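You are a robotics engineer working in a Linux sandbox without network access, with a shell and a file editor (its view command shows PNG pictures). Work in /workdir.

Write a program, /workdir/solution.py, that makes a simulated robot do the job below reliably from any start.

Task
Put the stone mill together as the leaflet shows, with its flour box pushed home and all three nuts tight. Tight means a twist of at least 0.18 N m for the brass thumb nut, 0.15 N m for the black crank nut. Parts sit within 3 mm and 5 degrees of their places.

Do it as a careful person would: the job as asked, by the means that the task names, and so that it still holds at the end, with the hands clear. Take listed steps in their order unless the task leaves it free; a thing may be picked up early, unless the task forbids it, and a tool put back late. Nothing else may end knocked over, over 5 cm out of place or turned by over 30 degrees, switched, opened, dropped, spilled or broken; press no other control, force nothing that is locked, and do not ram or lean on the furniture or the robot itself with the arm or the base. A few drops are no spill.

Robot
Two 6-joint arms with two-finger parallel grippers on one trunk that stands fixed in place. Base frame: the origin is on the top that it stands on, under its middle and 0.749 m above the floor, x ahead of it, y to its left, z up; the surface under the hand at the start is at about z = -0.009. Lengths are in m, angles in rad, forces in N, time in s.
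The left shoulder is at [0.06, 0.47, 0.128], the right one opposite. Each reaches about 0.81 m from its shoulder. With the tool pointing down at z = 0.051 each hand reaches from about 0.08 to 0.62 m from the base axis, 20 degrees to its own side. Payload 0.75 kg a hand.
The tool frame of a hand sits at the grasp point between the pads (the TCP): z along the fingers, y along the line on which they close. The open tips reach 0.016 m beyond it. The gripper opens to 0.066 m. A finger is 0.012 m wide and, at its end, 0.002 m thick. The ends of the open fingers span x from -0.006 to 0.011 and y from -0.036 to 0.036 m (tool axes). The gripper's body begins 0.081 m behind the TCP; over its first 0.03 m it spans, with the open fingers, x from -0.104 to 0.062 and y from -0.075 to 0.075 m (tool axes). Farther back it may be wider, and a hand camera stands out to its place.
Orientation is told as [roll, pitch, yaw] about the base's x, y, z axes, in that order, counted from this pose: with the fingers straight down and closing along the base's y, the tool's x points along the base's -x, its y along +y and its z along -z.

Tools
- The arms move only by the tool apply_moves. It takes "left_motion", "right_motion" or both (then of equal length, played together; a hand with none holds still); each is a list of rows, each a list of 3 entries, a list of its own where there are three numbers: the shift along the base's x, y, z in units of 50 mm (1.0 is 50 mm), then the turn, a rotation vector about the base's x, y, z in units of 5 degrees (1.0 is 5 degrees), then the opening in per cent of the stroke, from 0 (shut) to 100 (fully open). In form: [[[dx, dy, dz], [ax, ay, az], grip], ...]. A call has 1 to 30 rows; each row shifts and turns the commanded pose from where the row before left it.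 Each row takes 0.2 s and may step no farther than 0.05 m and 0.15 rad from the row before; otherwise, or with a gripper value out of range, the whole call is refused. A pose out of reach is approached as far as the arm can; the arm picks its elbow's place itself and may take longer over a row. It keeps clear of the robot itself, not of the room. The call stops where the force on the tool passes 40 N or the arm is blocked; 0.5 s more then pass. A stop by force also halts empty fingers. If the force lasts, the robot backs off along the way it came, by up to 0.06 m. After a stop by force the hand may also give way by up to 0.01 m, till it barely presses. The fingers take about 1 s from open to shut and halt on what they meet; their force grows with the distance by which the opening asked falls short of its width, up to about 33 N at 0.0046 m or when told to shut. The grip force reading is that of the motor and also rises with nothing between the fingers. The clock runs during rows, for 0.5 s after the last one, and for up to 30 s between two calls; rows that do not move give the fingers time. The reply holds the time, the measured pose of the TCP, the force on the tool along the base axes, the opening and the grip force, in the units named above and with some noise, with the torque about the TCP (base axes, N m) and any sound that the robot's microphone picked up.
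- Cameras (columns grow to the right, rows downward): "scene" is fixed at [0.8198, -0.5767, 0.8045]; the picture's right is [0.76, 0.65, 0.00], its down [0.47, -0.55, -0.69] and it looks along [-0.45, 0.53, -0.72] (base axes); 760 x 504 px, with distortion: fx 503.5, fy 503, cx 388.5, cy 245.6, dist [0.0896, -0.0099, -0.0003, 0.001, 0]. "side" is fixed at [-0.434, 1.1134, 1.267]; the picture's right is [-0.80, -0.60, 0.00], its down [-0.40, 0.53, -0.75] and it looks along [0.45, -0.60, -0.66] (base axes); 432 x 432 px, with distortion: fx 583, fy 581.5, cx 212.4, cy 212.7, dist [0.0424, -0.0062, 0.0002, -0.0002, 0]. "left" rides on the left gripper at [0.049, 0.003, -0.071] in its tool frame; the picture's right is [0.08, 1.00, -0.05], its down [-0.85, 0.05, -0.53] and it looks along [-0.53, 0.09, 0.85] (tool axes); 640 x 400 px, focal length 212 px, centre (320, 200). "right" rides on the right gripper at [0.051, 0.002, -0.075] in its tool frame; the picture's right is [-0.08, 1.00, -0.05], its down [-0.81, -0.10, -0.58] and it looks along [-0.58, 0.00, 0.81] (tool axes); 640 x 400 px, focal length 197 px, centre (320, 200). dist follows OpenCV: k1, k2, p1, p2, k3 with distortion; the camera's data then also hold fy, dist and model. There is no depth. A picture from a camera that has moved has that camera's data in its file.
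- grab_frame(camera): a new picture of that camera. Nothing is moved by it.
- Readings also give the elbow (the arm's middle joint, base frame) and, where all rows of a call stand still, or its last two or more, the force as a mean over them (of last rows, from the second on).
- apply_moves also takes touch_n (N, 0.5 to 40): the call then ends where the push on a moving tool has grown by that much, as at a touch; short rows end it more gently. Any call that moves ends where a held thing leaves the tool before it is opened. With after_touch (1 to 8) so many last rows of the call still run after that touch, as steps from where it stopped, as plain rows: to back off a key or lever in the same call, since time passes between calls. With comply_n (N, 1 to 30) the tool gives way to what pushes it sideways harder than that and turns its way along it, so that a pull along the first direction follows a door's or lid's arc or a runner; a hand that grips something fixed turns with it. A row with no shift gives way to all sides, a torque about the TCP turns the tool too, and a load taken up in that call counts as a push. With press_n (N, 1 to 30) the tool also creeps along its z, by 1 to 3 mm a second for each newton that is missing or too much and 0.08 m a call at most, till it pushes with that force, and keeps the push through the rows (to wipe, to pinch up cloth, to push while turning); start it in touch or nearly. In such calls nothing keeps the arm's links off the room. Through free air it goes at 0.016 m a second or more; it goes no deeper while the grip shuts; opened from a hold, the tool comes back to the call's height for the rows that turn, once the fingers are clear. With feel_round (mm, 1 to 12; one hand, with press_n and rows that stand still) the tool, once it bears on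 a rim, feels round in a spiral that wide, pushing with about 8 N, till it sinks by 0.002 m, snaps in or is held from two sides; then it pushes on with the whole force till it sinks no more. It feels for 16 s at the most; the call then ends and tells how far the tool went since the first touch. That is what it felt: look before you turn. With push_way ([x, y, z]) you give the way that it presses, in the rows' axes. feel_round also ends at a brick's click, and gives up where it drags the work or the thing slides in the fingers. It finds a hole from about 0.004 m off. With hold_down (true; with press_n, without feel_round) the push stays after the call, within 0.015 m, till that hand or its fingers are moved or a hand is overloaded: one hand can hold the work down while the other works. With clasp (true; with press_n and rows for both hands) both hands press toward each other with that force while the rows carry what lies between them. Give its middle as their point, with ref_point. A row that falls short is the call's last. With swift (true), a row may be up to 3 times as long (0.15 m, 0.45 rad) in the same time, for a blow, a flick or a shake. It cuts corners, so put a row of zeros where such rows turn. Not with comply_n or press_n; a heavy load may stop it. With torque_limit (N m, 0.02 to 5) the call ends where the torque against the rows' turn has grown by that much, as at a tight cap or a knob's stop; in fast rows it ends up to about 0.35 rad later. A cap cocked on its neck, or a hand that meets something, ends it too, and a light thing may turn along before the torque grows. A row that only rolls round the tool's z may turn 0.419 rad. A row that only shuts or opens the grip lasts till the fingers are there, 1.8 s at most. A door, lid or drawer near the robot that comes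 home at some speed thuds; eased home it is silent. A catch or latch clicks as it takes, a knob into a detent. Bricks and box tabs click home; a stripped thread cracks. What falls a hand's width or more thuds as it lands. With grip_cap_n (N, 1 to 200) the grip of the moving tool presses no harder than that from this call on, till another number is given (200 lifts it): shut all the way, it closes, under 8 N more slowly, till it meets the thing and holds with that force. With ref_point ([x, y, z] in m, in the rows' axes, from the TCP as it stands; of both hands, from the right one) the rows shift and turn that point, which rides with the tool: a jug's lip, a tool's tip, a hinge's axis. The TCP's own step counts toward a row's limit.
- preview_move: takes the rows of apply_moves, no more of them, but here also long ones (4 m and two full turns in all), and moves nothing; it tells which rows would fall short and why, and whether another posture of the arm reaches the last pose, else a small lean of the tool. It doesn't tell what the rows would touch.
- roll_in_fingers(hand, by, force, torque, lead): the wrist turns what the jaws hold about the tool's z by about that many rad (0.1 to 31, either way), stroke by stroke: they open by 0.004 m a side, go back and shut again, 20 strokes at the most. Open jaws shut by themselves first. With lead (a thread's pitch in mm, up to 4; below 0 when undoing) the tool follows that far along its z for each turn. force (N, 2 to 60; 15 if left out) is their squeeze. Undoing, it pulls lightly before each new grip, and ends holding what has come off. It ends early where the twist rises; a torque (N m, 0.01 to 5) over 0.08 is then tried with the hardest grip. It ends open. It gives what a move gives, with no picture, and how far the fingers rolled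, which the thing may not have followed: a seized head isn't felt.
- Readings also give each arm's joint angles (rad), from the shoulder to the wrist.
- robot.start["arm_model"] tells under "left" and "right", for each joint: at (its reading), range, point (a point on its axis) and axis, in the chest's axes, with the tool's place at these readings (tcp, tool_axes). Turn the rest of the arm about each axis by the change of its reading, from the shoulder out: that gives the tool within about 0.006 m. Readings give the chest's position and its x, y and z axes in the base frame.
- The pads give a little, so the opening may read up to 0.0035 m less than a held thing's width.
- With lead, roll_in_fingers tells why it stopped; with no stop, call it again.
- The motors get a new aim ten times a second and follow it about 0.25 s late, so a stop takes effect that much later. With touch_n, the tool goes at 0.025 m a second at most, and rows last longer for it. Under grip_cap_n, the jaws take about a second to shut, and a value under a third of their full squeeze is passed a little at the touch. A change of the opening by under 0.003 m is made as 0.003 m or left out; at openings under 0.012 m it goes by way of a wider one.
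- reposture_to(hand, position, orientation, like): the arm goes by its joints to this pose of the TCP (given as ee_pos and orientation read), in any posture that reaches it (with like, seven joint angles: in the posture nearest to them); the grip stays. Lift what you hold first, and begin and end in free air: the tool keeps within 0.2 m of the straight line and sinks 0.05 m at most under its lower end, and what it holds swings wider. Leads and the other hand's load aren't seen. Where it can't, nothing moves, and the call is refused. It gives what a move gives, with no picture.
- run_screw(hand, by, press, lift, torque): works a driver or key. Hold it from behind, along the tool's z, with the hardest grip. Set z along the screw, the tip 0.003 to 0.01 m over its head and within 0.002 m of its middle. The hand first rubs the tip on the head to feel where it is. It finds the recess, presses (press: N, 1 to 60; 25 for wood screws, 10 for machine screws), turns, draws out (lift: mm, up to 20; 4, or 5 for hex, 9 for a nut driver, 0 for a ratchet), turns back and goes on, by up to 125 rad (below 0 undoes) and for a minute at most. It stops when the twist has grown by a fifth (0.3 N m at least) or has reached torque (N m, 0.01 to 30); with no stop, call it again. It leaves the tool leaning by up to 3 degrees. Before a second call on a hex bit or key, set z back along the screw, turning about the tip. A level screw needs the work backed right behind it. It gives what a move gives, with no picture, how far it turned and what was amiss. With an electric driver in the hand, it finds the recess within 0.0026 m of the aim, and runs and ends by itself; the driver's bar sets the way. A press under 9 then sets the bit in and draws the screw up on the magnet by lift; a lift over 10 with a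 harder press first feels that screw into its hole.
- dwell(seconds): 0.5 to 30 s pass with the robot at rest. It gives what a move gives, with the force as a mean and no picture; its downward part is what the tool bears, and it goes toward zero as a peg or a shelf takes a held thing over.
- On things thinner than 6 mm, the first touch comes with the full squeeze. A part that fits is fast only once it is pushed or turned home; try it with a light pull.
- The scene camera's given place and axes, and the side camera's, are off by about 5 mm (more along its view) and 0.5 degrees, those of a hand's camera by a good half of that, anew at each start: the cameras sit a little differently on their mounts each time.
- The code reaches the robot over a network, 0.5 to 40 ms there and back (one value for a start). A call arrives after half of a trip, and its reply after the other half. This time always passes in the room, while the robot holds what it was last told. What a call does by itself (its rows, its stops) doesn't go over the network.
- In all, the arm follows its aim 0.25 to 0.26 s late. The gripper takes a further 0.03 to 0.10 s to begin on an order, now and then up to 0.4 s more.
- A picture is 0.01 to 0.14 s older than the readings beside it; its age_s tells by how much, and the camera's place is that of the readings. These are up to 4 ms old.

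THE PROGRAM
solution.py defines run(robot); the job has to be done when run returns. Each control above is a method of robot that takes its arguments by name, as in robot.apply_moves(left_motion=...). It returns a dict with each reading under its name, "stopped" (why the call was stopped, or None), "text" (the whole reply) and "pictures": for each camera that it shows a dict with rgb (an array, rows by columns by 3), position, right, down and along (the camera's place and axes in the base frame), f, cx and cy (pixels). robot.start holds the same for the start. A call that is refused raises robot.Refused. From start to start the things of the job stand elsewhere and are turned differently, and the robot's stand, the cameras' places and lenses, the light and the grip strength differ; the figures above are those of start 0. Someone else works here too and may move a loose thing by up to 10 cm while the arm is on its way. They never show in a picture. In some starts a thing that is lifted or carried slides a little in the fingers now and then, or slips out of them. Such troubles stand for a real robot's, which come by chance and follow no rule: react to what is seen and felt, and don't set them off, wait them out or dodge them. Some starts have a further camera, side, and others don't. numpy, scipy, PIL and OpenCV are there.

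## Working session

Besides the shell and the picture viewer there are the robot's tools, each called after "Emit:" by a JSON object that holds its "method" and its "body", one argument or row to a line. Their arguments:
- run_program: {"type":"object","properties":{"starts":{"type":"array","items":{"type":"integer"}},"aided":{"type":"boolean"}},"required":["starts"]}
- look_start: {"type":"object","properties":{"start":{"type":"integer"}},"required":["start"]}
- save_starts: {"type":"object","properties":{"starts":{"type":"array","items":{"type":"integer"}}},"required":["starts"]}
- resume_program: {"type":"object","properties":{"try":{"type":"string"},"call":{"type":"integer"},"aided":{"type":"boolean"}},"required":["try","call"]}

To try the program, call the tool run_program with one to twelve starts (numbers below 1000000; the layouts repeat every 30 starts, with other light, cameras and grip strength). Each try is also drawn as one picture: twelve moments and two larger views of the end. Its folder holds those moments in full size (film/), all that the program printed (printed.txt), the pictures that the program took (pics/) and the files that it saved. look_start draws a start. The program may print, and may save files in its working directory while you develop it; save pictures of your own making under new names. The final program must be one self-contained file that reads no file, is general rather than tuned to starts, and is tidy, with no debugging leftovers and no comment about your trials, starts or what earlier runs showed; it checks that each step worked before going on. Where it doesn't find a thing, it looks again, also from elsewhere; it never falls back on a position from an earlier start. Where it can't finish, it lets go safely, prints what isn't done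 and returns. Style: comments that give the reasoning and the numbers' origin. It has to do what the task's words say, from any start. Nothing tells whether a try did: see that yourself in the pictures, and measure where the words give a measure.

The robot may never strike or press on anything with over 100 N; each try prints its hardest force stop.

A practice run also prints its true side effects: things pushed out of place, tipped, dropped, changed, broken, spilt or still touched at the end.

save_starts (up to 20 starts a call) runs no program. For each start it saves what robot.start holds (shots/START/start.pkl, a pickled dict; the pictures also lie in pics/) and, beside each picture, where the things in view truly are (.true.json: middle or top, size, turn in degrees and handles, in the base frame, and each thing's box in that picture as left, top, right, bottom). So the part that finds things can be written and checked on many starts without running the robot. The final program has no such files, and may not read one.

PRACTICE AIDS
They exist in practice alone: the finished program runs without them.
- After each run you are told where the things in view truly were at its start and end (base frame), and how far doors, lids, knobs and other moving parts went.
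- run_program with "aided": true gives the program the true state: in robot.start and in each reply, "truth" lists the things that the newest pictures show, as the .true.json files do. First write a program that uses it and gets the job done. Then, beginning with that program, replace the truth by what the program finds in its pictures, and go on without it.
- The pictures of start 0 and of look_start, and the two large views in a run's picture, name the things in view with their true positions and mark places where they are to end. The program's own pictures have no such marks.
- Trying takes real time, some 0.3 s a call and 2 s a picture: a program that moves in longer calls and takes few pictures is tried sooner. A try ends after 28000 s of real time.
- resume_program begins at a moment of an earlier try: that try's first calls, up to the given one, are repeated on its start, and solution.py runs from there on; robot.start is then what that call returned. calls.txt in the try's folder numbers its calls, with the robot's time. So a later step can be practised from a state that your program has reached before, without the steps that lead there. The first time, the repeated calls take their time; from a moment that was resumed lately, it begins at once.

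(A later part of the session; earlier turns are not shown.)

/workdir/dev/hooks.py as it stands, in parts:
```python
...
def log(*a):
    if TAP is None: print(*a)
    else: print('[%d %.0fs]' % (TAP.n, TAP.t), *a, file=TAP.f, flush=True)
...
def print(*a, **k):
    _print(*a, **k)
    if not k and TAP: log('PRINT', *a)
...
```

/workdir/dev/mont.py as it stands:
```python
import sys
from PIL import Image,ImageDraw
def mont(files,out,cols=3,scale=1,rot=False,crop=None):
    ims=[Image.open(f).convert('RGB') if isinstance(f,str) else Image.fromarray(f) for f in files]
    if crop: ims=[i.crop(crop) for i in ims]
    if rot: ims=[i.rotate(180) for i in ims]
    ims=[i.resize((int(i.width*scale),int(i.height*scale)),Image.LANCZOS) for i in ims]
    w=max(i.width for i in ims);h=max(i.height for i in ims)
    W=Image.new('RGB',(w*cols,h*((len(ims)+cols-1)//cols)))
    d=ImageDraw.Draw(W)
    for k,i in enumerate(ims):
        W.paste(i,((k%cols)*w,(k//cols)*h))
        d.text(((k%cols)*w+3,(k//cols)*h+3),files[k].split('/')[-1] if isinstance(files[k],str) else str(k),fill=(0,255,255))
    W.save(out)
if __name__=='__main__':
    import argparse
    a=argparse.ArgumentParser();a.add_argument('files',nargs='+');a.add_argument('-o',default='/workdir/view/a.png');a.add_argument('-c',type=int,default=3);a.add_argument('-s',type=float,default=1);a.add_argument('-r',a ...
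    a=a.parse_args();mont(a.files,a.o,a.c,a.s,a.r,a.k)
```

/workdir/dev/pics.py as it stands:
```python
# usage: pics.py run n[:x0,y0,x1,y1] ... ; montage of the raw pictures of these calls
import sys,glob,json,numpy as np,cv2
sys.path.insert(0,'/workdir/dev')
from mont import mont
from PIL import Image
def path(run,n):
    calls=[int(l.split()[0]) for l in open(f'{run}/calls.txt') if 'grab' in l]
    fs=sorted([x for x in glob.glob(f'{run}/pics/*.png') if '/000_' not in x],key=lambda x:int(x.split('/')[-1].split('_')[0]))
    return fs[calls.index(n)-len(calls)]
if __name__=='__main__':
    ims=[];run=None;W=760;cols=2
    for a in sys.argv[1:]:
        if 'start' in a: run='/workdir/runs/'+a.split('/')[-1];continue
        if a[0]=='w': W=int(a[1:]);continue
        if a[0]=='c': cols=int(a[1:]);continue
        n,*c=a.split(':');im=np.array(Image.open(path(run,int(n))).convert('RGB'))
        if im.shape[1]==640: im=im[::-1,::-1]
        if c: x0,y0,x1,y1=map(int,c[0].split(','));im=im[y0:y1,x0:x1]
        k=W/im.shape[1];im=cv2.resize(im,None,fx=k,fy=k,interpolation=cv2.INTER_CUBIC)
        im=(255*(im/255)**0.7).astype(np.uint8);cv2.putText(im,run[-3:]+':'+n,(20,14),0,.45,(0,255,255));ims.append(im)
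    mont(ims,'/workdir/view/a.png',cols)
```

```bash
cd /workdir && awk '$1>=640 && $1<=702' runs/029_start181/texts.log | grep -v reposture | cut -c1-250 | tail -22; sed -n '/===== thumb nut/,/SCREW /p' runs/029_start181/out.log | head -40 | cut -c1-200; python - <<'E'
import pickle,numpy as np
V,M=pickle.load(open('runs/029_start181/log.pkl','rb'))
for t in V[-1]['truth']:
    if any(k in t['name'] for k in('nut','bridge','pillar')): print(t)
for m in M:
    if 640<m['n']<702 and m['w']<.03: print(m['n'],len(m['path']),m['F'],m['T'],m['w'],m['g'],np.round(m['q1'][5],2))
E
python dev/pics.py 029_start181 698:200,60,440,260 704:200,100,440,300 708:200,100,440,300 942:200,100,440,300 w380 c4 || grep grab runs/029_start181/calls.txt | awk '$1>690 && $1<945 {print $1}' | tr '\n' ' '
```

```text
676 apply_moves {'right_motion': 30} []
677 apply_moves {'right_motion': 10} []
679 apply_moves {'right_motion': 1} []
680 apply_moves {'right_motion': 2, 'grip_cap_n': 12} []
681 apply_moves {'right_motion': 30, 'torque_limit': 0.5} []
682 apply_moves {'right_motion': 9, 'torque_limit': 0.5} []
683 apply_moves {'right_motion': 2, 'grip_cap_n': 200} []
684 apply_moves {'right_motion': 30} []
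685 apply_moves {'right_motion': 10} []
687 apply_moves {'right_motion': 1} []
688 apply_moves {'right_motion': 2, 'grip_cap_n': 12} []
689 apply_moves {'right_motion': 30, 'torque_limit': 0.1} ['stopped in row 3 (right hand): the torque grew by the amount asked; the commanded pose is now the measured one']
690 apply_moves {'right_motion': 2, 'grip_cap_n': 200} []
692 apply_moves {'right_motion': 2} []
694 apply_moves {'right_motion': 1} []
695 apply_moves {'right_motion': 2, 'grip_cap_n': 200} []
696 apply_moves {'right_motion': 1} []
697 apply_moves {'right_motion': 1} []
699 apply_moves {'right_motion': 2, 'grip_cap_n': 200} []
700 apply_moves {'right_motion': 3} []
701 apply_moves {'right_motion': 1} []
702 apply_moves {'right_motion': 2} []
[616 1156s] ===== thumb nut
[616 1156s] REACH thumb nut right cost 2.2 tilt -10 w 25 [ 225.   -350.     -7.24] -> [ 377.48 -126.87  153.09]
[622 1169s]   spot thumb nut sup 0.86 n 95 [-0.7 -0.7  0.5 -0.  -0.  -0.1] z 0.5 
[623 1170s]   settle 1 [ 0.1 -0.3  0.9 -0.  -0.2  0.2]
[624 1170s]   spot thumb nut sup 0.82 n 106 [-0.1 -0.2  0.2 -0.  -0.  -0.8] z 0.6 
[625 1171s]   settle 1 [ 0.1 -0.   0.1 -0.2  0.  -0.2]
[626 1172s]   settle 1 [-0.5  0.1 -0.6 -0.1  0.  -0.2]
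[627 1173s]   settle 1 [ 0.2  0.6  0.2 -0.1  0.2 -0.2]
[630 1176s]   hold sup 0.85 n 95 [ 0.3  0.  -0.1  0.1  1.4 -0. ] w 24.6
[633 1180s]   anchor [ 0.1 -0.3 -0.6  0.1 -0.   0.1]
[633 1180s]   hold sup 0.76 n 95 [ 0.5  0.1 -0.5 -0.2  0.7  0. ] w 24.6
[635 1182s]   anchor [ 0.  -0.4  0.2  0.2 -0.   0. ]
[635 1182s]   hold sup 0.76 n 97 [ 0.2 -0.  -0.4 -0.   0.  -0. ] w 24.6
[637 1186s]     to [ -0.  172.5] err [-0.2 -1.8 -1.8 -0.1  0.1  0.1] F [-1. -2.  2.] 
[638 1189s]     to [ -0.  166.7] err [ 0.1 -1.4  3.7 -0.  -0.2 -0.1] F [ 4.  2. 17.] 
[639 1189s]   anchor [-0.3  0.1  0.4 -0.   0.  -0.1]
[639 1189s]   hold sup 0.84 n 96 [ 0.4  0.  -0.2 -0.   1.8  0.1] w 24.6
[639 1189s]  EASE thumb nut True 3 [  -0.3  -57.9  171.     0.1   -1.8 -105.2] [([0.5, -54.1, 170.5], -91, 0), ([106.7, 42.0, 0.2], -32, 0)]
[642 1193s]   anchor [ 0.   0.6 -0.4 -0.2 -0.  -0. ]
[642 1193s]  SEEN thumb nut 1 0.71 [  -0.5  -56.7  170.3   -0.8   -1.4 -105. ] [([-0.5, -54.1, 170.5], -91, 0), ([106.7, 42.0, 0.2], -32, 0)]
[642 1193s] SCREW thumb nut right arc 292.5 tilt 0 [ -0.  -56.  170.3   0.    0.    0. ]
[708 1338s] ===== thumb nut
[708 1338s] REACH thumb nut right cost 3.9 tilt -40 w 25 [485.   -37.    -7.24] -> [380.8  -17.09 153.09]
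[713 1347s]   spot thumb nut sup 0.77 n 113 [ 0.5  0.1  0.5 -0.  -0.  -1.7] z 0.5 
[714 1348s]   settle 1 [ 0.8  0.  -0.4 -0.1 -0.1  0.2]
[715 1348s]   spot thumb nut sup 0.68 n 118 [ 0.3 -0.9  0.2 -0.   0.  -2.4] z 0.7 
[716 1349s]   settle 1 [-0.1 -0.3 -0.7 -0.1  0.2  0.1]
[717 1350s]   settle 1 [-0.7  0.1 -0.1  0.1  0.1  0.1]
[719 1352s]   settle 2 [ 0.3  0.3 -1.3 -0.1 -0.1 -0.1]
[722 1355s]   hold sup 0.63 n 92 [-0.6 -0.1  1.9  0.1  1.  -0.1] w 24.6
[725 1361s]   anchor [-1.1  0.1 -0.8 -0.3 -0.2  0.4]
[725 1361s]   hold sup 0.78 n 95 [ 0.1  0.3 -0.4 -0.3 -0.7  0.2] w 24.6
[727 1362s]   anchor [ 0.   0.7 -0.4 -0.4 -0.2  0. ]
[727 1362s]   hold sup 0.70 n 95 [-0.  -0.   0.  -0.   0.1  0. ] w 24.6
[729 1366s]     to [ -0.  170.8] err [-1.2 -0.  -2.  -0.2  0.1  0.2] F [-4. -4.  2.] 
[730 1366s]   anchor [ 0.2 -0.2  0.3  0.  -0.1 -0.1]
[730 1366s]   hold sup 0.76 n 29 [ 0.1  0.2 -0.   0.1 -0.  -0.1] w 24.6
[730 1366s]  EASE thumb nut True 2 [ -1.2  55.7 169.   -0.1  -0.  -14.9] [([-0.5, -54.1, 166.5], 26, 0), ([0.1, 58.1, 170.5], -45, 0)]
[733 1369s]   anchor [-0.1  0.8 -0.5 -0.2  0.1  0.1]
[733 1369s]  SEEN thumb nut 1 0.74 [ -0.9  55.6 168.9  -1.3   0.3 -15.6] [([-0.5, -54.1, 166.5], 26, 0), ([0.1, 58.1, 170.5], -45, 0)]
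{'name': 'black pillar', 'centre': [0.381, -0.016, 0.122], 'size': [0.02, 0.02, 0.043], 'yaw': 97.0, 'tilt': 0, 'foot_top_z': [0.101, 0.144]}
{'name': 'black pillar', 'centre': [0.378, -0.125, 0.122], 'size': [0.02, 0.02, 0.043], 'yaw': -97.0, 'tilt': 0, 'foot_top_z': [0.101, 0.144]}
{'name': 'green bridge', 'centre': [0.379, -0.07, 0.149], 'size': [0.133, 0.027, 0.01], 'yaw': 89.0, 'tilt': 0, 'foot_top_z': [0.144, 0.154]}
{'name': 'brass thumb nut', 'centre': [0.377, -0.125, 0.163], 'size': [0.026, 0.026, 0.015], 'yaw': 24.0, 'tilt': 0, 'foot_top_z': [0.156, 0.17]}
{'name': 'brass thumb nut', 'centre': [0.381, -0.015, 0.161], 'size': [0.026, 0.026, 0.015], 'yaw': 43.0, 'tilt': 0, 'foot_top_z': [0.154, 0.169]}
{'name': 'black crank nut', 'centre': [0.379, -0.071, 0.196], 'size': [0.025, 0.025, 0.018], 'yaw': -44.0, 'tilt': 1, 'foot_top_z': [0.187, 0.206]}
648 0 [-5.3, -4.0, -0.1] [0.19, -0.27, -0.01] 0.0249 11.0 -2.55
650 39 [13.6, 14.5, 4.5] [-0.12, 0.26, 0.09] 0.0249 10.4 2.53
656 0 [4.8, 4.1, 4.4] [0.28, -0.03, 0.04] 0.0253 10.1 -2.55
658 39 [16.0, 15.6, 4.9] [-0.09, 0.12, 0.04] 0.0253 10.7 2.54
664 0 [11.4, 12.9, 1.1] [-0.16, -0.06, -0.04] 0.0255 10.1 -2.56
666 39 [13.0, 13.7, 2.8] [0.19, -0.24, 0.05] 0.0255 10.2 2.54
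672 0 [4.6, 6.9, 8.9] [-0.23, -0.02, -0.04] 0.0251 9.8 -2.55
674 39 [14.9, 14.7, 3.6] [-0.09, 0.18, 0.04] 0.0249 10.6 2.54
680 0 [12.2, 14.7, 2.3] [0.18, -0.04, 0.0] 0.0253 10.1 -2.56
682 39 [12.8, 13.5, 3.2] [-0.05, -0.07, 0.13] 0.0257 12.0 2.53
688 0 [3.2, 2.6, 0.4] [0.29, -0.14, -0.03] 0.0253 10.2 -2.55
689 39 [8.6, 8.9, 8.9] [-0.19, 0.3, -0.04] 0.0253 10.9 -2.4
695 0 [1.5, 2.9, 0.1] [0.34, -0.16, 0.02] 0.0249 21.8 -2.55
696 1 [-14.5, -13.0, -15.7] [0.23, -0.19, 0.12] 0.0246 22.4 -2.5
697 1 [-5.4, -5.0, -3.2] [-0.09, 0.29, 0.36] 0.0246 21.6 -2.44
698 705 708 713 715 722 725 727 730 733 737 855 869 898 932 939 942 Traceback (most recent call last):
  File "/workdir/dev/pics.py", line 16, in <module>
    n,*c=a.split(':');im=np.array(Image.open(path(run,int(n))).convert('RGB'))
                                             ~~~~^^^^^^^^^^^^
  File "/workdir/dev/pics.py", line 9, in path
    return fs[calls.index(n)-len(calls)]
              ~~~~~~~~~~~^^^
ValueError: 704 is not in list
```

```bash
cd /workdir && python dev/pics.py 029_start181 705:220,130,420,290 708:220,130,420,290 939:220,130,420,290 942:220,130,420,290 w380 c4; python - <<'E'
import pickle,numpy as np,glob
for r in sorted(glob.glob('runs/029*')+glob.glob('runs/023*')):
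    V,M=pickle.load(open(r+'/log.pkl','rb'))
    o={}
    for v in V[-8:]:
      for t in v['truth']:
        if any(k in t['name'] for k in('nut','bridge','crank')) and t['centre'][2]>.12: o[t['name'][-9:],round(t['centre'][1]/.05)]=t['foot_top_z']
    if o: print(r[-12:],[(k[0],v) for k,v in o.items()])
E
```

```text
023_start122 [('en bridge', [0.145, 0.155]), ('thumb nut', [0.15, 0.18]), ('thumb nut', [0.155, 0.169])]
023_start123 [('en bridge', [0.14, 0.15]), ('nge crank', [0.163, 0.221]), ('thumb nut', [0.15, 0.164]), ('thumb nut', [0.15, 0.164]), ('crank nut', [0.187, 0.205])]
023_start124 [('en bridge', [0.161, 0.171]), ('nge crank', [0.194, 0.249]), ('thumb nut', [0.171, 0.187]), ('thumb nut', [0.171, 0.187]), ('crank nut', [0.207, 0.227])]
023_start132 [('en bridge', [0.15, 0.16]), ('nge crank', [0.181, 0.235]), ('thumb nut', [0.16, 0.175]), ('thumb nut', [0.16, 0.175]), ('crank nut', [0.194, 0.213])]
023_start137 [('en bridge', [0.142, 0.152]), ('thumb nut', [0.152, 0.167]), ('thumb nut', [0.152, 0.167])]
023_start140 [('en bridge', [0.137, 0.147]), ('nge crank', [0.16, 0.218]), ('thumb nut', [0.147, 0.161]), ('thumb nut', [0.147, 0.161]), ('crank nut', [0.185, 0.203])]
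029_start181 [('en bridge', [0.144, 0.154]), ('nge crank', [0.174, 0.227]), ('thumb nut', [0.156, 0.17]), ('thumb nut', [0.154, 0.169]), ('crank nut', [0.187, 0.206])]
029_start182 [('en bridge', [0.145, 0.155]), ('nge crank', [0.175, 0.226]), ('thumb nut', [0.155, 0.169]), ('thumb nut', [0.155, 0.169]), ('crank nut', [0.187, 0.206])]
029_start183 [('en bridge', [0.14, 0.15]), ('nge crank', [0.17, 0.22]), ('thumb nut', [0.15, 0.164]), ('thumb nut', [0.15, 0.164]), ('crank nut', [0.182, 0.2]), ('nge crank', [0.172, 0.221])]
029_start185 [('en bridge', [0.142, 0.152]), ('nge crank', [0.172, 0.223]), ('thumb nut', [0.152, 0.166]), ('thumb nut', [0.152, 0.166]), ('crank nut', [0.184, 0.203])]
029_start188 [('en bridge', [0.139, 0.148]), ('nge crank', [0.168, 0.219]), ('thumb nut', [0.148, 0.163]), ('thumb nut', [0.148, 0.163]), ('crank nut', [0.18, 0.198])]
029_start190 [('en bridge', [0.135, 0.144]), ('nge crank', [0.164, 0.213]), ('thumb nut', [0.144, 0.158]), ('thumb nut', [0.144, 0.158]), ('crank nut', [0.176, 0.193])]
029_start193 [('en bridge', [0.15, 0.159]), ('nge crank', [0.18, 0.232]), ('thumb nut', [0.159, 0.174]), ('thumb nut', [0.159, 0.174]), ('crank nut', [0.192, 0.211])]
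029_start197 [('en bridge', [0.142, 0.152]), ('nge crank', [0.172, 0.224]), ('thumb nut', [0.152, 0.167]), ('thumb nut', [0.152, 0.167]), ('crank nut', [0.185, 0.203])]
029_start199 [('en bridge', [0.151, 0.161]), ('thumb nut', [0.161, 0.176]), ('thumb nut', [0.161, 0.176])]
```

View /workdir/view/a.png

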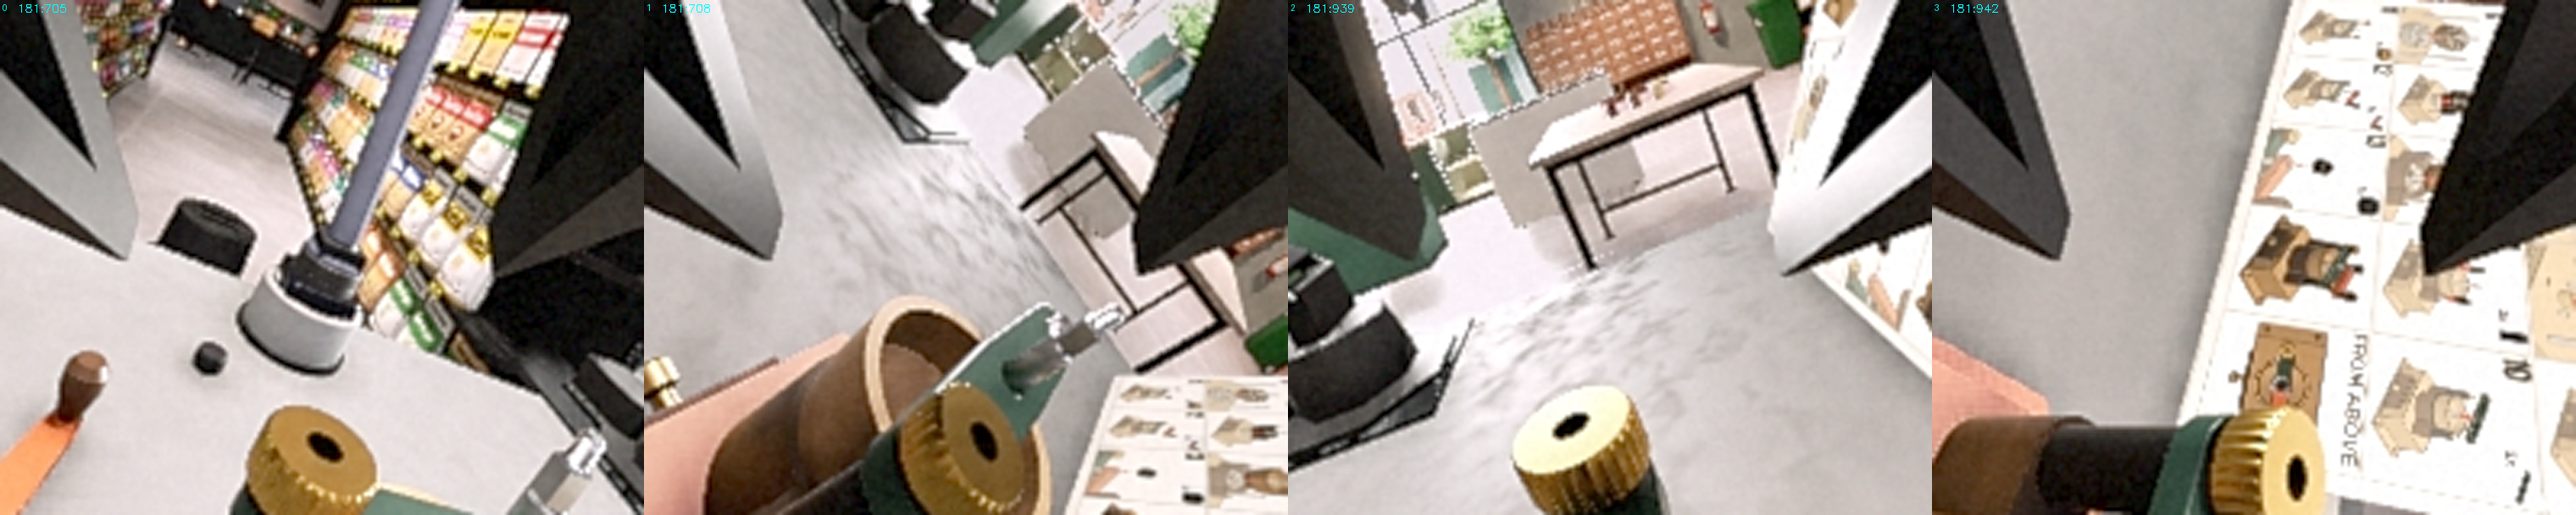

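```bash
cd /workdir && wc -l src/*.py && cat src/a_geometry.py src/b_parts.py
```

```text
   237 src/a_geometry.py
   145 src/b_parts.py
   242 src/c_vision.py
   340 src/d_arm.py
   197 src/e_bench.py
   156 src/f_mill.py
   212 src/g_survey.py
   153 src/h_plans.py
   153 src/i_hands.py
   161 src/j_fit.py
    88 src/k_box.py
   160 src/l_nuts.py
   199 src/m_job.py
  2443 total
import contextlib
import functools
import itertools

import cv2
import numpy as np
from scipy import ndimage
from scipy.optimize import least_squares, linear_sum_assignment
from scipy.sparse.csgraph import dijkstra
from scipy.spatial.transform import Rotation

MM = 0.001
DEG = np.pi / 180
UP = np.array([0.0, 0.0, 1.0])


# ======================================================================================
# Poses (4 x 4 matrices) and solids
# ======================================================================================

def make_pose(axes, origin):
    """This and the next four also work on stacks of poses."""
    pose = np.zeros(np.broadcast_shapes(np.shape(axes)[:-2], np.shape(origin)[:-1]) + (4, 4))
    pose[..., :3, :3], pose[..., :3, 3], pose[..., 3, 3] = axes, origin, 1
    return pose


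def shift(x=0.0, y=0.0, z=0.0):
    return make_pose(np.eye(3), np.stack(np.broadcast_arrays(x, y, z), -1))


def turn(axis, angle):
    """Rotation about the x (0), y (1) or z (2) axis."""
    i, j = (axis + 1) % 3, (axis + 2) % 3
    pose = np.tile(np.eye(4), np.shape(angle) + (1, 1))
    pose[..., i, i] = pose[..., j, j] = np.cos(angle)
    pose[..., j, i], pose[..., i, j] = np.sin(angle), -np.sin(angle)
    return pose


def inverse(pose):
    axes = np.swapaxes(pose[..., :3, :3], -1, -2)
    return make_pose(axes, -(axes @ pose[..., :3, 3:])[..., 0])


def apply(pose, points):
    origin = pose[..., None, :3, 3] if np.ndim(points) > 1 else pose[..., :3, 3]
    return np.asarray(points) @ np.swapaxes(pose[..., :3, :3], -1, -2) + origin


def combinations(*choices):
    """Flat arrays that hold every combination of the choices."""
    return [values.ravel() for values in np.meshgrid(*choices, indexing="ij")]


def nudged(pose, step):
    """The pose shifted by step[:3] and turned about its own origin by step[3:] (base axes)."""
    axes = cv2.Rodrigues(np.array(step[3:], float))[0] @ pose[:3, :3]
    return make_pose(axes, pose[:3, 3] + step[:3])


def step_between(start, end):
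    """The step for which nudged(start, step) is end."""
    rotation = Rotation.from_matrix(end[:3, :3] @ start[:3, :3].T).as_rotvec()
    return np.r_[end[:3, 3] - start[:3, 3], rotation]


def heading(pose):
    return np.arctan2(pose[..., 1, 0] - pose[..., 0, 1], pose[..., 0, 0] + pose[..., 1, 1])


def lean(pose):
    return np.arccos(np.clip(pose[..., 2, 2], -1, 1))


def wrap(angle, period=2 * np.pi):
    return (angle + period / 2) % period - period / 2


def norm(vectors):
    return np.linalg.norm(vectors, axis=-1)


def unit(vectors):
    return vectors / np.maximum(norm(vectors), 1e-12)[..., None]


def outline(circles, sides):
    """Corners of the convex outline round circles (x, y, r), listed anticlockwise."""
    circles = np.array(circles, float)
    if len(circles) == 1:
        arcs = [np.arange(sides) * 2 * np.pi / sides]
    else:
        gap = np.roll(circles, -1, 0) - circles
        leave = np.arctan2(gap[:, 1], gap[:, 0]) - np.arccos(-gap[:, 2] / norm(gap[:, :2]))
        spans = (leave - np.roll(leave, 1)) % (2 * np.pi)
        arcs = [np.linspace(end - span, end, 2 + int(span * sides / 7) if r else 1)
                for end, span, r in zip(leave, spans, circles[:, 2])]
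    return np.vstack([[x, y] + r * np.c_[np.cos(a), np.sin(a)]
                      for (x, y, r), a in zip(circles, arcs)])


def disc(radius, x=0.0, y=0.0):
    return [(x, y, radius)]


def oblong(x0, x1, y0, y1, r=0.0):
    return [(x1 - r, y0 + r, r), (x1 - r, y1 - r, r), (x0 + r, y1 - r, r), (x0 + r, y0 + r, r)]


def square(half, r=0.0):
    return oblong(-half, half, -half, half, r)


class Prism:
    """A convex piece between an outline at z0 and the same (or a top) outline at z1."""

    def __init__(self, circles, z0, z1, top=None, sides=24, frame=np.eye(4)):
        low, high = outline(circles, sides), outline(top or circles, sides)
        n = len(low)
        self.corners = apply(frame, np.r_[np.c_[low, [z0] * n], np.c_[high, [z1] * n]])
        low, high = self.corners[:n], self.corners[n:]
        walls = unit(np.cross(np.roll(low, -1, 0) - low, high - low))
        self.normals = np.vstack([walls, -frame[:3, 2], frame[:3, 2]])
        self.offsets = np.sum(self.normals * np.vstack([low, low[0], high[0]]), 1)
        self.middle = self.corners.mean(0)
        self.radius = norm(self.corners - self.middle).max()
        i, j = np.arange(n), (np.arange(n) + 1) % n
        # One row an edge: its two corners, then its two faces.
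        self.edges = np.vstack([np.c_[i, j, i, [n] * n], np.c_[i + n, j + n, i, [n + 1] * n],
                                np.c_[j, j + n, i, j]])

    def distance(self, points):
        """Below 0 inside. Outside: to the farthest face's plane, then along it to the face."""
        heights = points @ self.normals.T - self.offsets
        face, height = heights.argmax(-1), heights.max(-1)
        cosines = self.normals @ self.normals.T
        sines = np.sqrt(np.maximum(1 - cosines ** 2, 1e-4))
        aside = ((heights - height[..., None] * cosines[face]) / sines[face]).max(-1)
        return np.where(height > 0, np.hypot(height, aside), height)

    def crossing(self, eye, rays):
        """Where the rays enter and leave the piece, as shares of their length."""
        slope = rays @ self.normals.T
        share = (self.offsets - self.normals @ eye) / np.where(slope == 0, 1e-12, slope)
        return (np.where(slope < 0, share, 0).max(1).clip(0, None),
                np.where(slope >= 0, share, 1).min(1).clip(None, 1))


def rod(radius, z0, z1, x=0.0, y=0.0, top=None, **options):
    """An upright cylinder, or a cone if its top has another radius."""
    options.setdefault("sides", 16 if radius < 9 else 24 if radius < 20 else 40)
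    return Prism(disc(radius, x, y), z0, z1, top=top and disc(top, x, y), **options)


class Shape:
    """Convex pieces less convex holes, in mm, with points along all edges that can show."""

    def __init__(self, pieces, holes=(), spacing=1.0):
        self.pieces, self.holes = list(pieces), list(holes)
        self.corners = np.vstack([piece.corners for piece in self.pieces])
        self.low, self.high = self.corners.min(0), self.corners.max(0)
        self.middle = (self.low + self.high) / 2
        self.radius = norm(self.corners - self.middle).max()
        rows = []
        for prism in self.pieces + self.holes:
            a, b = prism.corners[prism.edges[:, 0]], prism.corners[prism.edges[:, 1]]
            count = np.ceil(norm(b - a) / spacing).astype(int).clip(1, None)
            k = np.repeat(np.arange(len(a)), count)
            share = np.concatenate([(np.arange(c) + 0.5) / c for c in count])[:, None]
            rows.append(np.hstack([a[k] + share * (b - a)[k], (b - a)[k] / count[k, None],
                                   prism.normals[prism.edges[k, 2]],
                                   prism.normals[prism.edges[k, 3]]]))
        rows = np.vstack(rows)
        rows = rows[np.abs(self.distance(rows[:, :3])) < 0.05]
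        # A small ring round an edge lies half inside the solid where the surface is smooth;
        # such an edge shows only as an outline. Clearly more or less than half is a crease.
        across = np.cross(unit(rows[:, 3:6]), rows[:, 6:9])
        inside = sum(self.distance(rows[:, :3] + 0.3 * (np.cos(a) * across
                                                        + np.sin(a) * rows[:, 6:9])) < 0
                     for a in (np.arange(12) + 0.5) * np.pi / 6)
        keep = (inside > 0) & (inside < 12)
        self.points, self.tangents, self.face_a, self.face_b = np.hsplit(rows[keep], 4)
        self.crease = np.abs(inside[keep] - 6) >= 2

    def distance(self, points):
        distance = np.min([piece.distance(points) for piece in self.pieces], 0)
        for hole in self.holes:
            distance = np.maximum(distance, -hole.distance(points))
        return distance

    def hides(self, eye, points):
        """Which points have more than 0.7 mm of this solid between them and the eye."""
        rays = points - eye
        hidden = np.zeros(len(points), bool)
        for piece in self.pieces:
            near = np.flatnonzero(~hidden & (norm(np.cross(unit(rays), piece.middle - eye))
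                                             < piece.radius))
            enter, leave = piece.crossing(eye, rays[near])
            near, enter, leave = (values[leave > enter] for values in (near, enter, leave))
            if len(near):
                solid = leave - enter
                for hole in self.holes:
                    start, end = hole.crossing(eye, rays[near])
                    solid -= (np.minimum(end, leave) - np.maximum(start, enter)).clip(0, None)
                hidden[near] = solid * norm(rays[near]) > 0.7
        return hidden


class Body:
    """A shape at a pose; scale is the thing's size over the shape's."""

    def __init__(self, name, shape, pose, scale=1.0):
        self.name, self.shape, self.pose, self.scale = name, shape, pose, scale

    def at(self, pose):
        return Body(self.name, self.shape, pose, self.scale)

    def to_world(self, points):
        return apply(self.pose, np.asarray(points) * self.scale * MM)

    def to_shape(self, points):
        return (points - self.pose[:3, 3]) @ self.pose[:3, :3] / (self.scale * MM)

    @property
    def middle(self):
        return self.to_world(self.shape.middle)

    @property
    def radius(self):
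        return self.shape.radius * self.scale * MM

    def distance(self, points):
        return self.shape.distance(self.to_shape(points)) * self.scale * MM

    def hides(self, eye, points):
        return self.shape.hides(self.to_shape(eye), self.to_shape(points))


# ======================================================================================
# The mill's parts and the leaflet's order
# ======================================================================================
# Sizes are in mm, measured by fitting these solids to close pictures. A mill is some percent
# larger or smaller as a whole; that scale is measured on its base.

# The room that the robot keeps free round its mast, which leans back, and round an arm's foot.
MAST = Shape([rod(52, -10, 45), rod(52, 45, 90, top=35), Prism(oblong(-190, -50, -90, 90), 550, 760),
              rod(35, 0, 530, frame=shift(z=60) @ turn(1, -19 * DEG))], spacing=100)
ARM_FOOT = Shape([Prism(oblong(-180, 100, -100, 100), -10, 12), rod(110, 12, 80),
                  rod(110, 80, 130, top=60), rod(60, 130, 165)], spacing=100)
LEAFLET = Shape([Prism(oblong(-210, 210, -96, 96), 0, 265, top=oblong(-210, 210, 48, 96))],
                spacing=20)  # with its stand
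SHEET_FRAME = shift(0, -95, 1.4) @ turn(0, 61.1 * DEG)
SHEET = Shape([Prism(oblong(-210, 210, 0, 300), -2, 0, frame=SHEET_FRAME)], spacing=4)


def bore(radius, z0, z1, x=0.0, y=0.0, top=None):
    return rod(radius, z0 - 0.01, z1 + 0.01, x, y, top)


def pair(make, radius, z0, z1, y):
    return [make(radius, z0, z1, 0, -y), make(radius, z0, z1, 0, y)]


# The mill's frame: under the middle of the base, the studs along y, the box's opening at -x.
FRONT, DECK, STUD, STUD_TIP = -49.5, 65.5, 56.0, 171.5
BASE = Shape([Prism(oblong(-52.2, 57.1, -76.1, 76.1, 4.5), 49.7, DECK, sides=12),
              Prism(oblong(-55.2, 59.9, -100, 100, 8.3), 0, 7.5, sides=16),
              Prism(oblong(FRONT, 54.8, -73.9, 73.9), 7.5, 49.7),
              *pair(rod, 3.95, DECK, 169.5, STUD), *pair(rod, 3.1, 169.5, STUD_TIP, STUD),
              *pair(rod, 2.65, DECK, DECK + 7, 20.1)],
             [bore(10.3, DECK - 12, DECK), Prism(oblong(FRONT - 0.01, 46, -41.5, 41.5), 7.5, 49.7)],
             spacing=1.5)
KNOB = shift(z=22) @ turn(1, -np.pi / 2)
SHAPES = {
    "box": Shape([Prism(oblong(0, 92, -40, 40), 0, 38.5), Prism(oblong(-8, 0, -47, 47), 0, 40),
                  rod(3, 8, 20, frame=KNOB), rod(8.7, 20, 30.3, frame=KNOB)],
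                 [Prism(oblong(4.2, 87.8, -35.8, 35.8), 4.8, 38.51)], spacing=1.5),
    "bush": Shape([rod(9.65, 0, 21.4), rod(9.65, 21.4, 24, top=9.15)],
                  [bore(5.3, 3, 22.4), bore(5.3, 22.4, 24, top=6.75)]),
    "bed": Shape([rod(29, 0, 16)], [bore(10.55, 0, 16), *pair(bore, 3.25, 0, 16, 20)]),
    "spindle": Shape([rod(4.9, 0, 22), Prism(square(5.2), 22, 43), rod(4.9, 43, 129),
                      Prism(square(3.35), 129, 141), rod(2.8, 141, 148.4)], spacing=0.7),
    "runner": Shape([rod(29, 0, 19)],
                    [Prism(square(5.6), -0.01, 19.01), *pair(bore, 3.65, 0, 19, 13.5)]),
    "casing": Shape([rod(39.8, 0, 44), Prism([(0, -STUD, 12), (0, STUD, 12)], 0, 44)],
                    [bore(33.1, 0, 44), *pair(bore, 4.65, 0, 44, STUD)]),
    "hopper": Shape([rod(37.2, 7.5, 43, top=42), rod(30.1, 0, 7.5)],
                    [bore(35.2, 21.3, 43, top=36.8), rod(16.9, 2.5, 21.3, top=35.2, sides=40),
                     rod(16.9, -0.01, 2.51, sides=40)]),
    "pillar": Shape([rod(9.6, 0, 44)], [bore(5.2, 0, 44)]),
    "bridge": Shape([Prism([(0, -STUD, 11.5), (0, 0, 13.6), (0, STUD, 11.5), (0, 0, 13.6)], 0, 10)],
                    [bore(5.8, 0, 10), *pair(bore, 4.9, 0, 10, STUD)]),
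    "thumb nut": Shape([rod(12.7, 4, 15), rod(8.3, 0, 4)], [bore(4.2, 0, 15)]),
    "crank": Shape([Prism([(0, 0, 12), (78, 0, 9)], 0, 12), rod(5.85, 12, 31, 78, top=11.4, sides=24),
                    rod(11.4, 31, 46, 78, top=12), rod(12, 46, 52, 78, top=8)],
                   [Prism(square(3.7), -0.01, 12.01)]),
    "crank nut": Shape([rod(12.5, 3.5, 15), rod(12.5, 15, 18.5, top=11), rod(7.5, 0, 3.5)],
                       [bore(3.2, 0, 12)]),
    "block": Shape([Prism(square(30, 4), 0, 26, sides=12)], [bore(5.6, 4, 26)], spacing=1.5),
}
# How many equal looks a part has in a full turn; 24 stands for round.
LOOKS = {"box": 1, "crank": 1, "bed": 2, "casing": 2, "bridge": 2, "runner": 2, "spindle": 4,
         "block": 4, "bush": 24, "hopper": 24, "pillar": 24, "thumb nut": 24, "crank nut": 24}
MATERIALS = {"pillar": 1, "crank nut": 1, "bridge": 2, "bed": 3, "runner": 3, "spindle": 3}
STONES = ("bed", "runner")
TURNING = ("spindle", "runner", "crank", "crank nut")
# How else than upright a part can come to lie after a fall, where that makes a difference.
SIDE, HEAD = turn(1, 90 * DEG), turn(1, 180 * DEG)
TOPPLED = {"bush": [SIDE, HEAD], "thumb nut": [SIDE, HEAD], "crank nut": [SIDE, HEAD],
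           "pillar": [SIDE], "spindle": [SIDE], "hopper": [turn(1, 82 * DEG), HEAD],
           "crank": [turn(0, 88 * DEG), turn(0, -88 * DEG)]}


def laid_down(name, scale, axes=np.eye(4)):
    """A part that is turned like axes and lies on z = 0 with its middle over the origin."""
    part = Body(name, SHAPES[name], axes, scale)
    lowest = part.to_world(part.shape.corners)[:, 2].min()
    return part.at(shift(*-part.middle[:2], -lowest) @ axes)


def ways_to_lie(name, scale):
    upright = [] if name == "spindle" else [np.eye(4)]  # it stands only in its block
    return [laid_down(name, scale, axes) for axes in upright + TOPPLED.get(name, [])]


class Hold:
    """A way to hold a part: the pads' middle, the width between them, the turns of all that
    about an upright axis (at 0 the fingers close along the part's y), the leans of the wall
    held, and what it costs where the part hangs less steadily from it."""

    def __init__(self, point, width, turns=range(0, 180, 15), slants=(0,), cost=0.0, axis=0.0):
        self.point, self.width, self.turns, self.slants = point, width, turns, slants
        self.cost, self.axis = cost, axis


RELAY_ONLY = 6  # the cost of a hold that is good enough only for shifting a part on the table
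BY_KNOB = [Hold((-25, 0, 22), 17.4, [0], range(-45, 46, 15))]
BY_HANDLE = [Hold((0, 0, 39), 23.5, [-15, 0, 15], axis=78)]
HOLDS = {
    "box": [Hold((0, 1.9, 33), 12.2, [90]), Hold((0, -89.9, 32), 4.2, [90], cost=2),
            *(Hold((x, y, 32), 4.2, [0], cost=1) for x in (30, 50) for y in (-37.9, 37.9))],
    "bush": [Hold((0, 0, 19), 20), Hold((0, 0, 10), 20, cost=RELAY_ONLY)],
    "bed": [Hold((0, 0, 9), 58)],
    "spindle": [Hold((0, 0, 115), 9.8)],
    "runner": [Hold((0, 0, 11), 58)],
    "casing": [Hold((0, 36.45, 39), 6.7, [90, 270]), Hold((51, 0, 30), 24, [90, 270], cost=1),
               Hold((0, 36.45, 39), 6.7, [65, 115, 245, 295], cost=0.3)],
    "hopper": [Hold((0, 38.4, 33), 4.6, range(0, 360, 15), [-6]),
               Hold((0, 38.9, 39), 5, range(0, 360, 15), [-6], cost=0.5),
               Hold((0, 23.5, 1), 13.2, range(0, 360, 30), cost=RELAY_ONLY)],
    "pillar": [Hold((0, 0, 35), 20)],
    "bridge": [Hold((0, 0, 7), 28, [90]), Hold((28, 0, 7), 25.8, [90, 270], cost=3)],
    "thumb nut": [Hold((0, 0, 10), 26)],
    "crank": [Hold((28, 0, 7.5), 22, [0]), Hold((0, 0, 39), 23.5, cost=RELAY_ONLY, axis=78)],
    "crank nut": [Hold((0, 0, 11), 25)],
}


class Seat:
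    """A part's place in the mill's frame. Its gates are the heights at which its foot meets
    something that it has to slide over or into; those above the studs are on the spindle."""

    def __init__(self, name, place, gates, yaw=0.0):
        self.name, self.place, self.gates, self.yaw = name, place, gates, yaw
        self.screwed = name.endswith("nut")
        self.rest = gates[0] if self.screwed else place[2]  # where it comes to lie by itself


FOOT = 56.5  # of the spindle
SPINDLE_TIP = FOOT + 148.4
SEATS = [Seat("box", (FRONT, 0, 7.5), []), Seat("bush", (0, 0, DECK - 12), [DECK]),
         Seat("bed", (0, 0, DECK), [DECK + 12, DECK + 8]), Seat("spindle", (0, 0, FOOT), [DECK + 12]),
         Seat("runner", (0, 0, DECK + 16), [SPINDLE_TIP, FOOT + 141, FOOT + 129, FOOT + 43]),
         Seat("casing", (0, 0, DECK), [STUD_TIP, 158, DECK + 35]),
         Seat("hopper", (0, 0, DECK + 36.5), [DECK + 44]),
         *(Seat("pillar", (0, y, DECK + 44), [STUD_TIP]) for y in (-STUD, STUD)),
         Seat("bridge", (0, 0, DECK + 88), [SPINDLE_TIP, FOOT + 141, FOOT + 129, STUD_TIP]),
         *(Seat("thumb nut", (0, y, DECK + 98), [STUD_TIP]) for y in (-STUD, STUD)),
         Seat("crank", (0, 0, FOOT + 129), [SPINDLE_TIP, FOOT + 141], -np.pi / 2),
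         Seat("crank nut", (0, 0, FOOT + 141), [SPINDLE_TIP])]
LANE = Shape([Prism(oblong(FRONT - 150, FRONT, -58, 58), 0, 60)], spacing=100)
```

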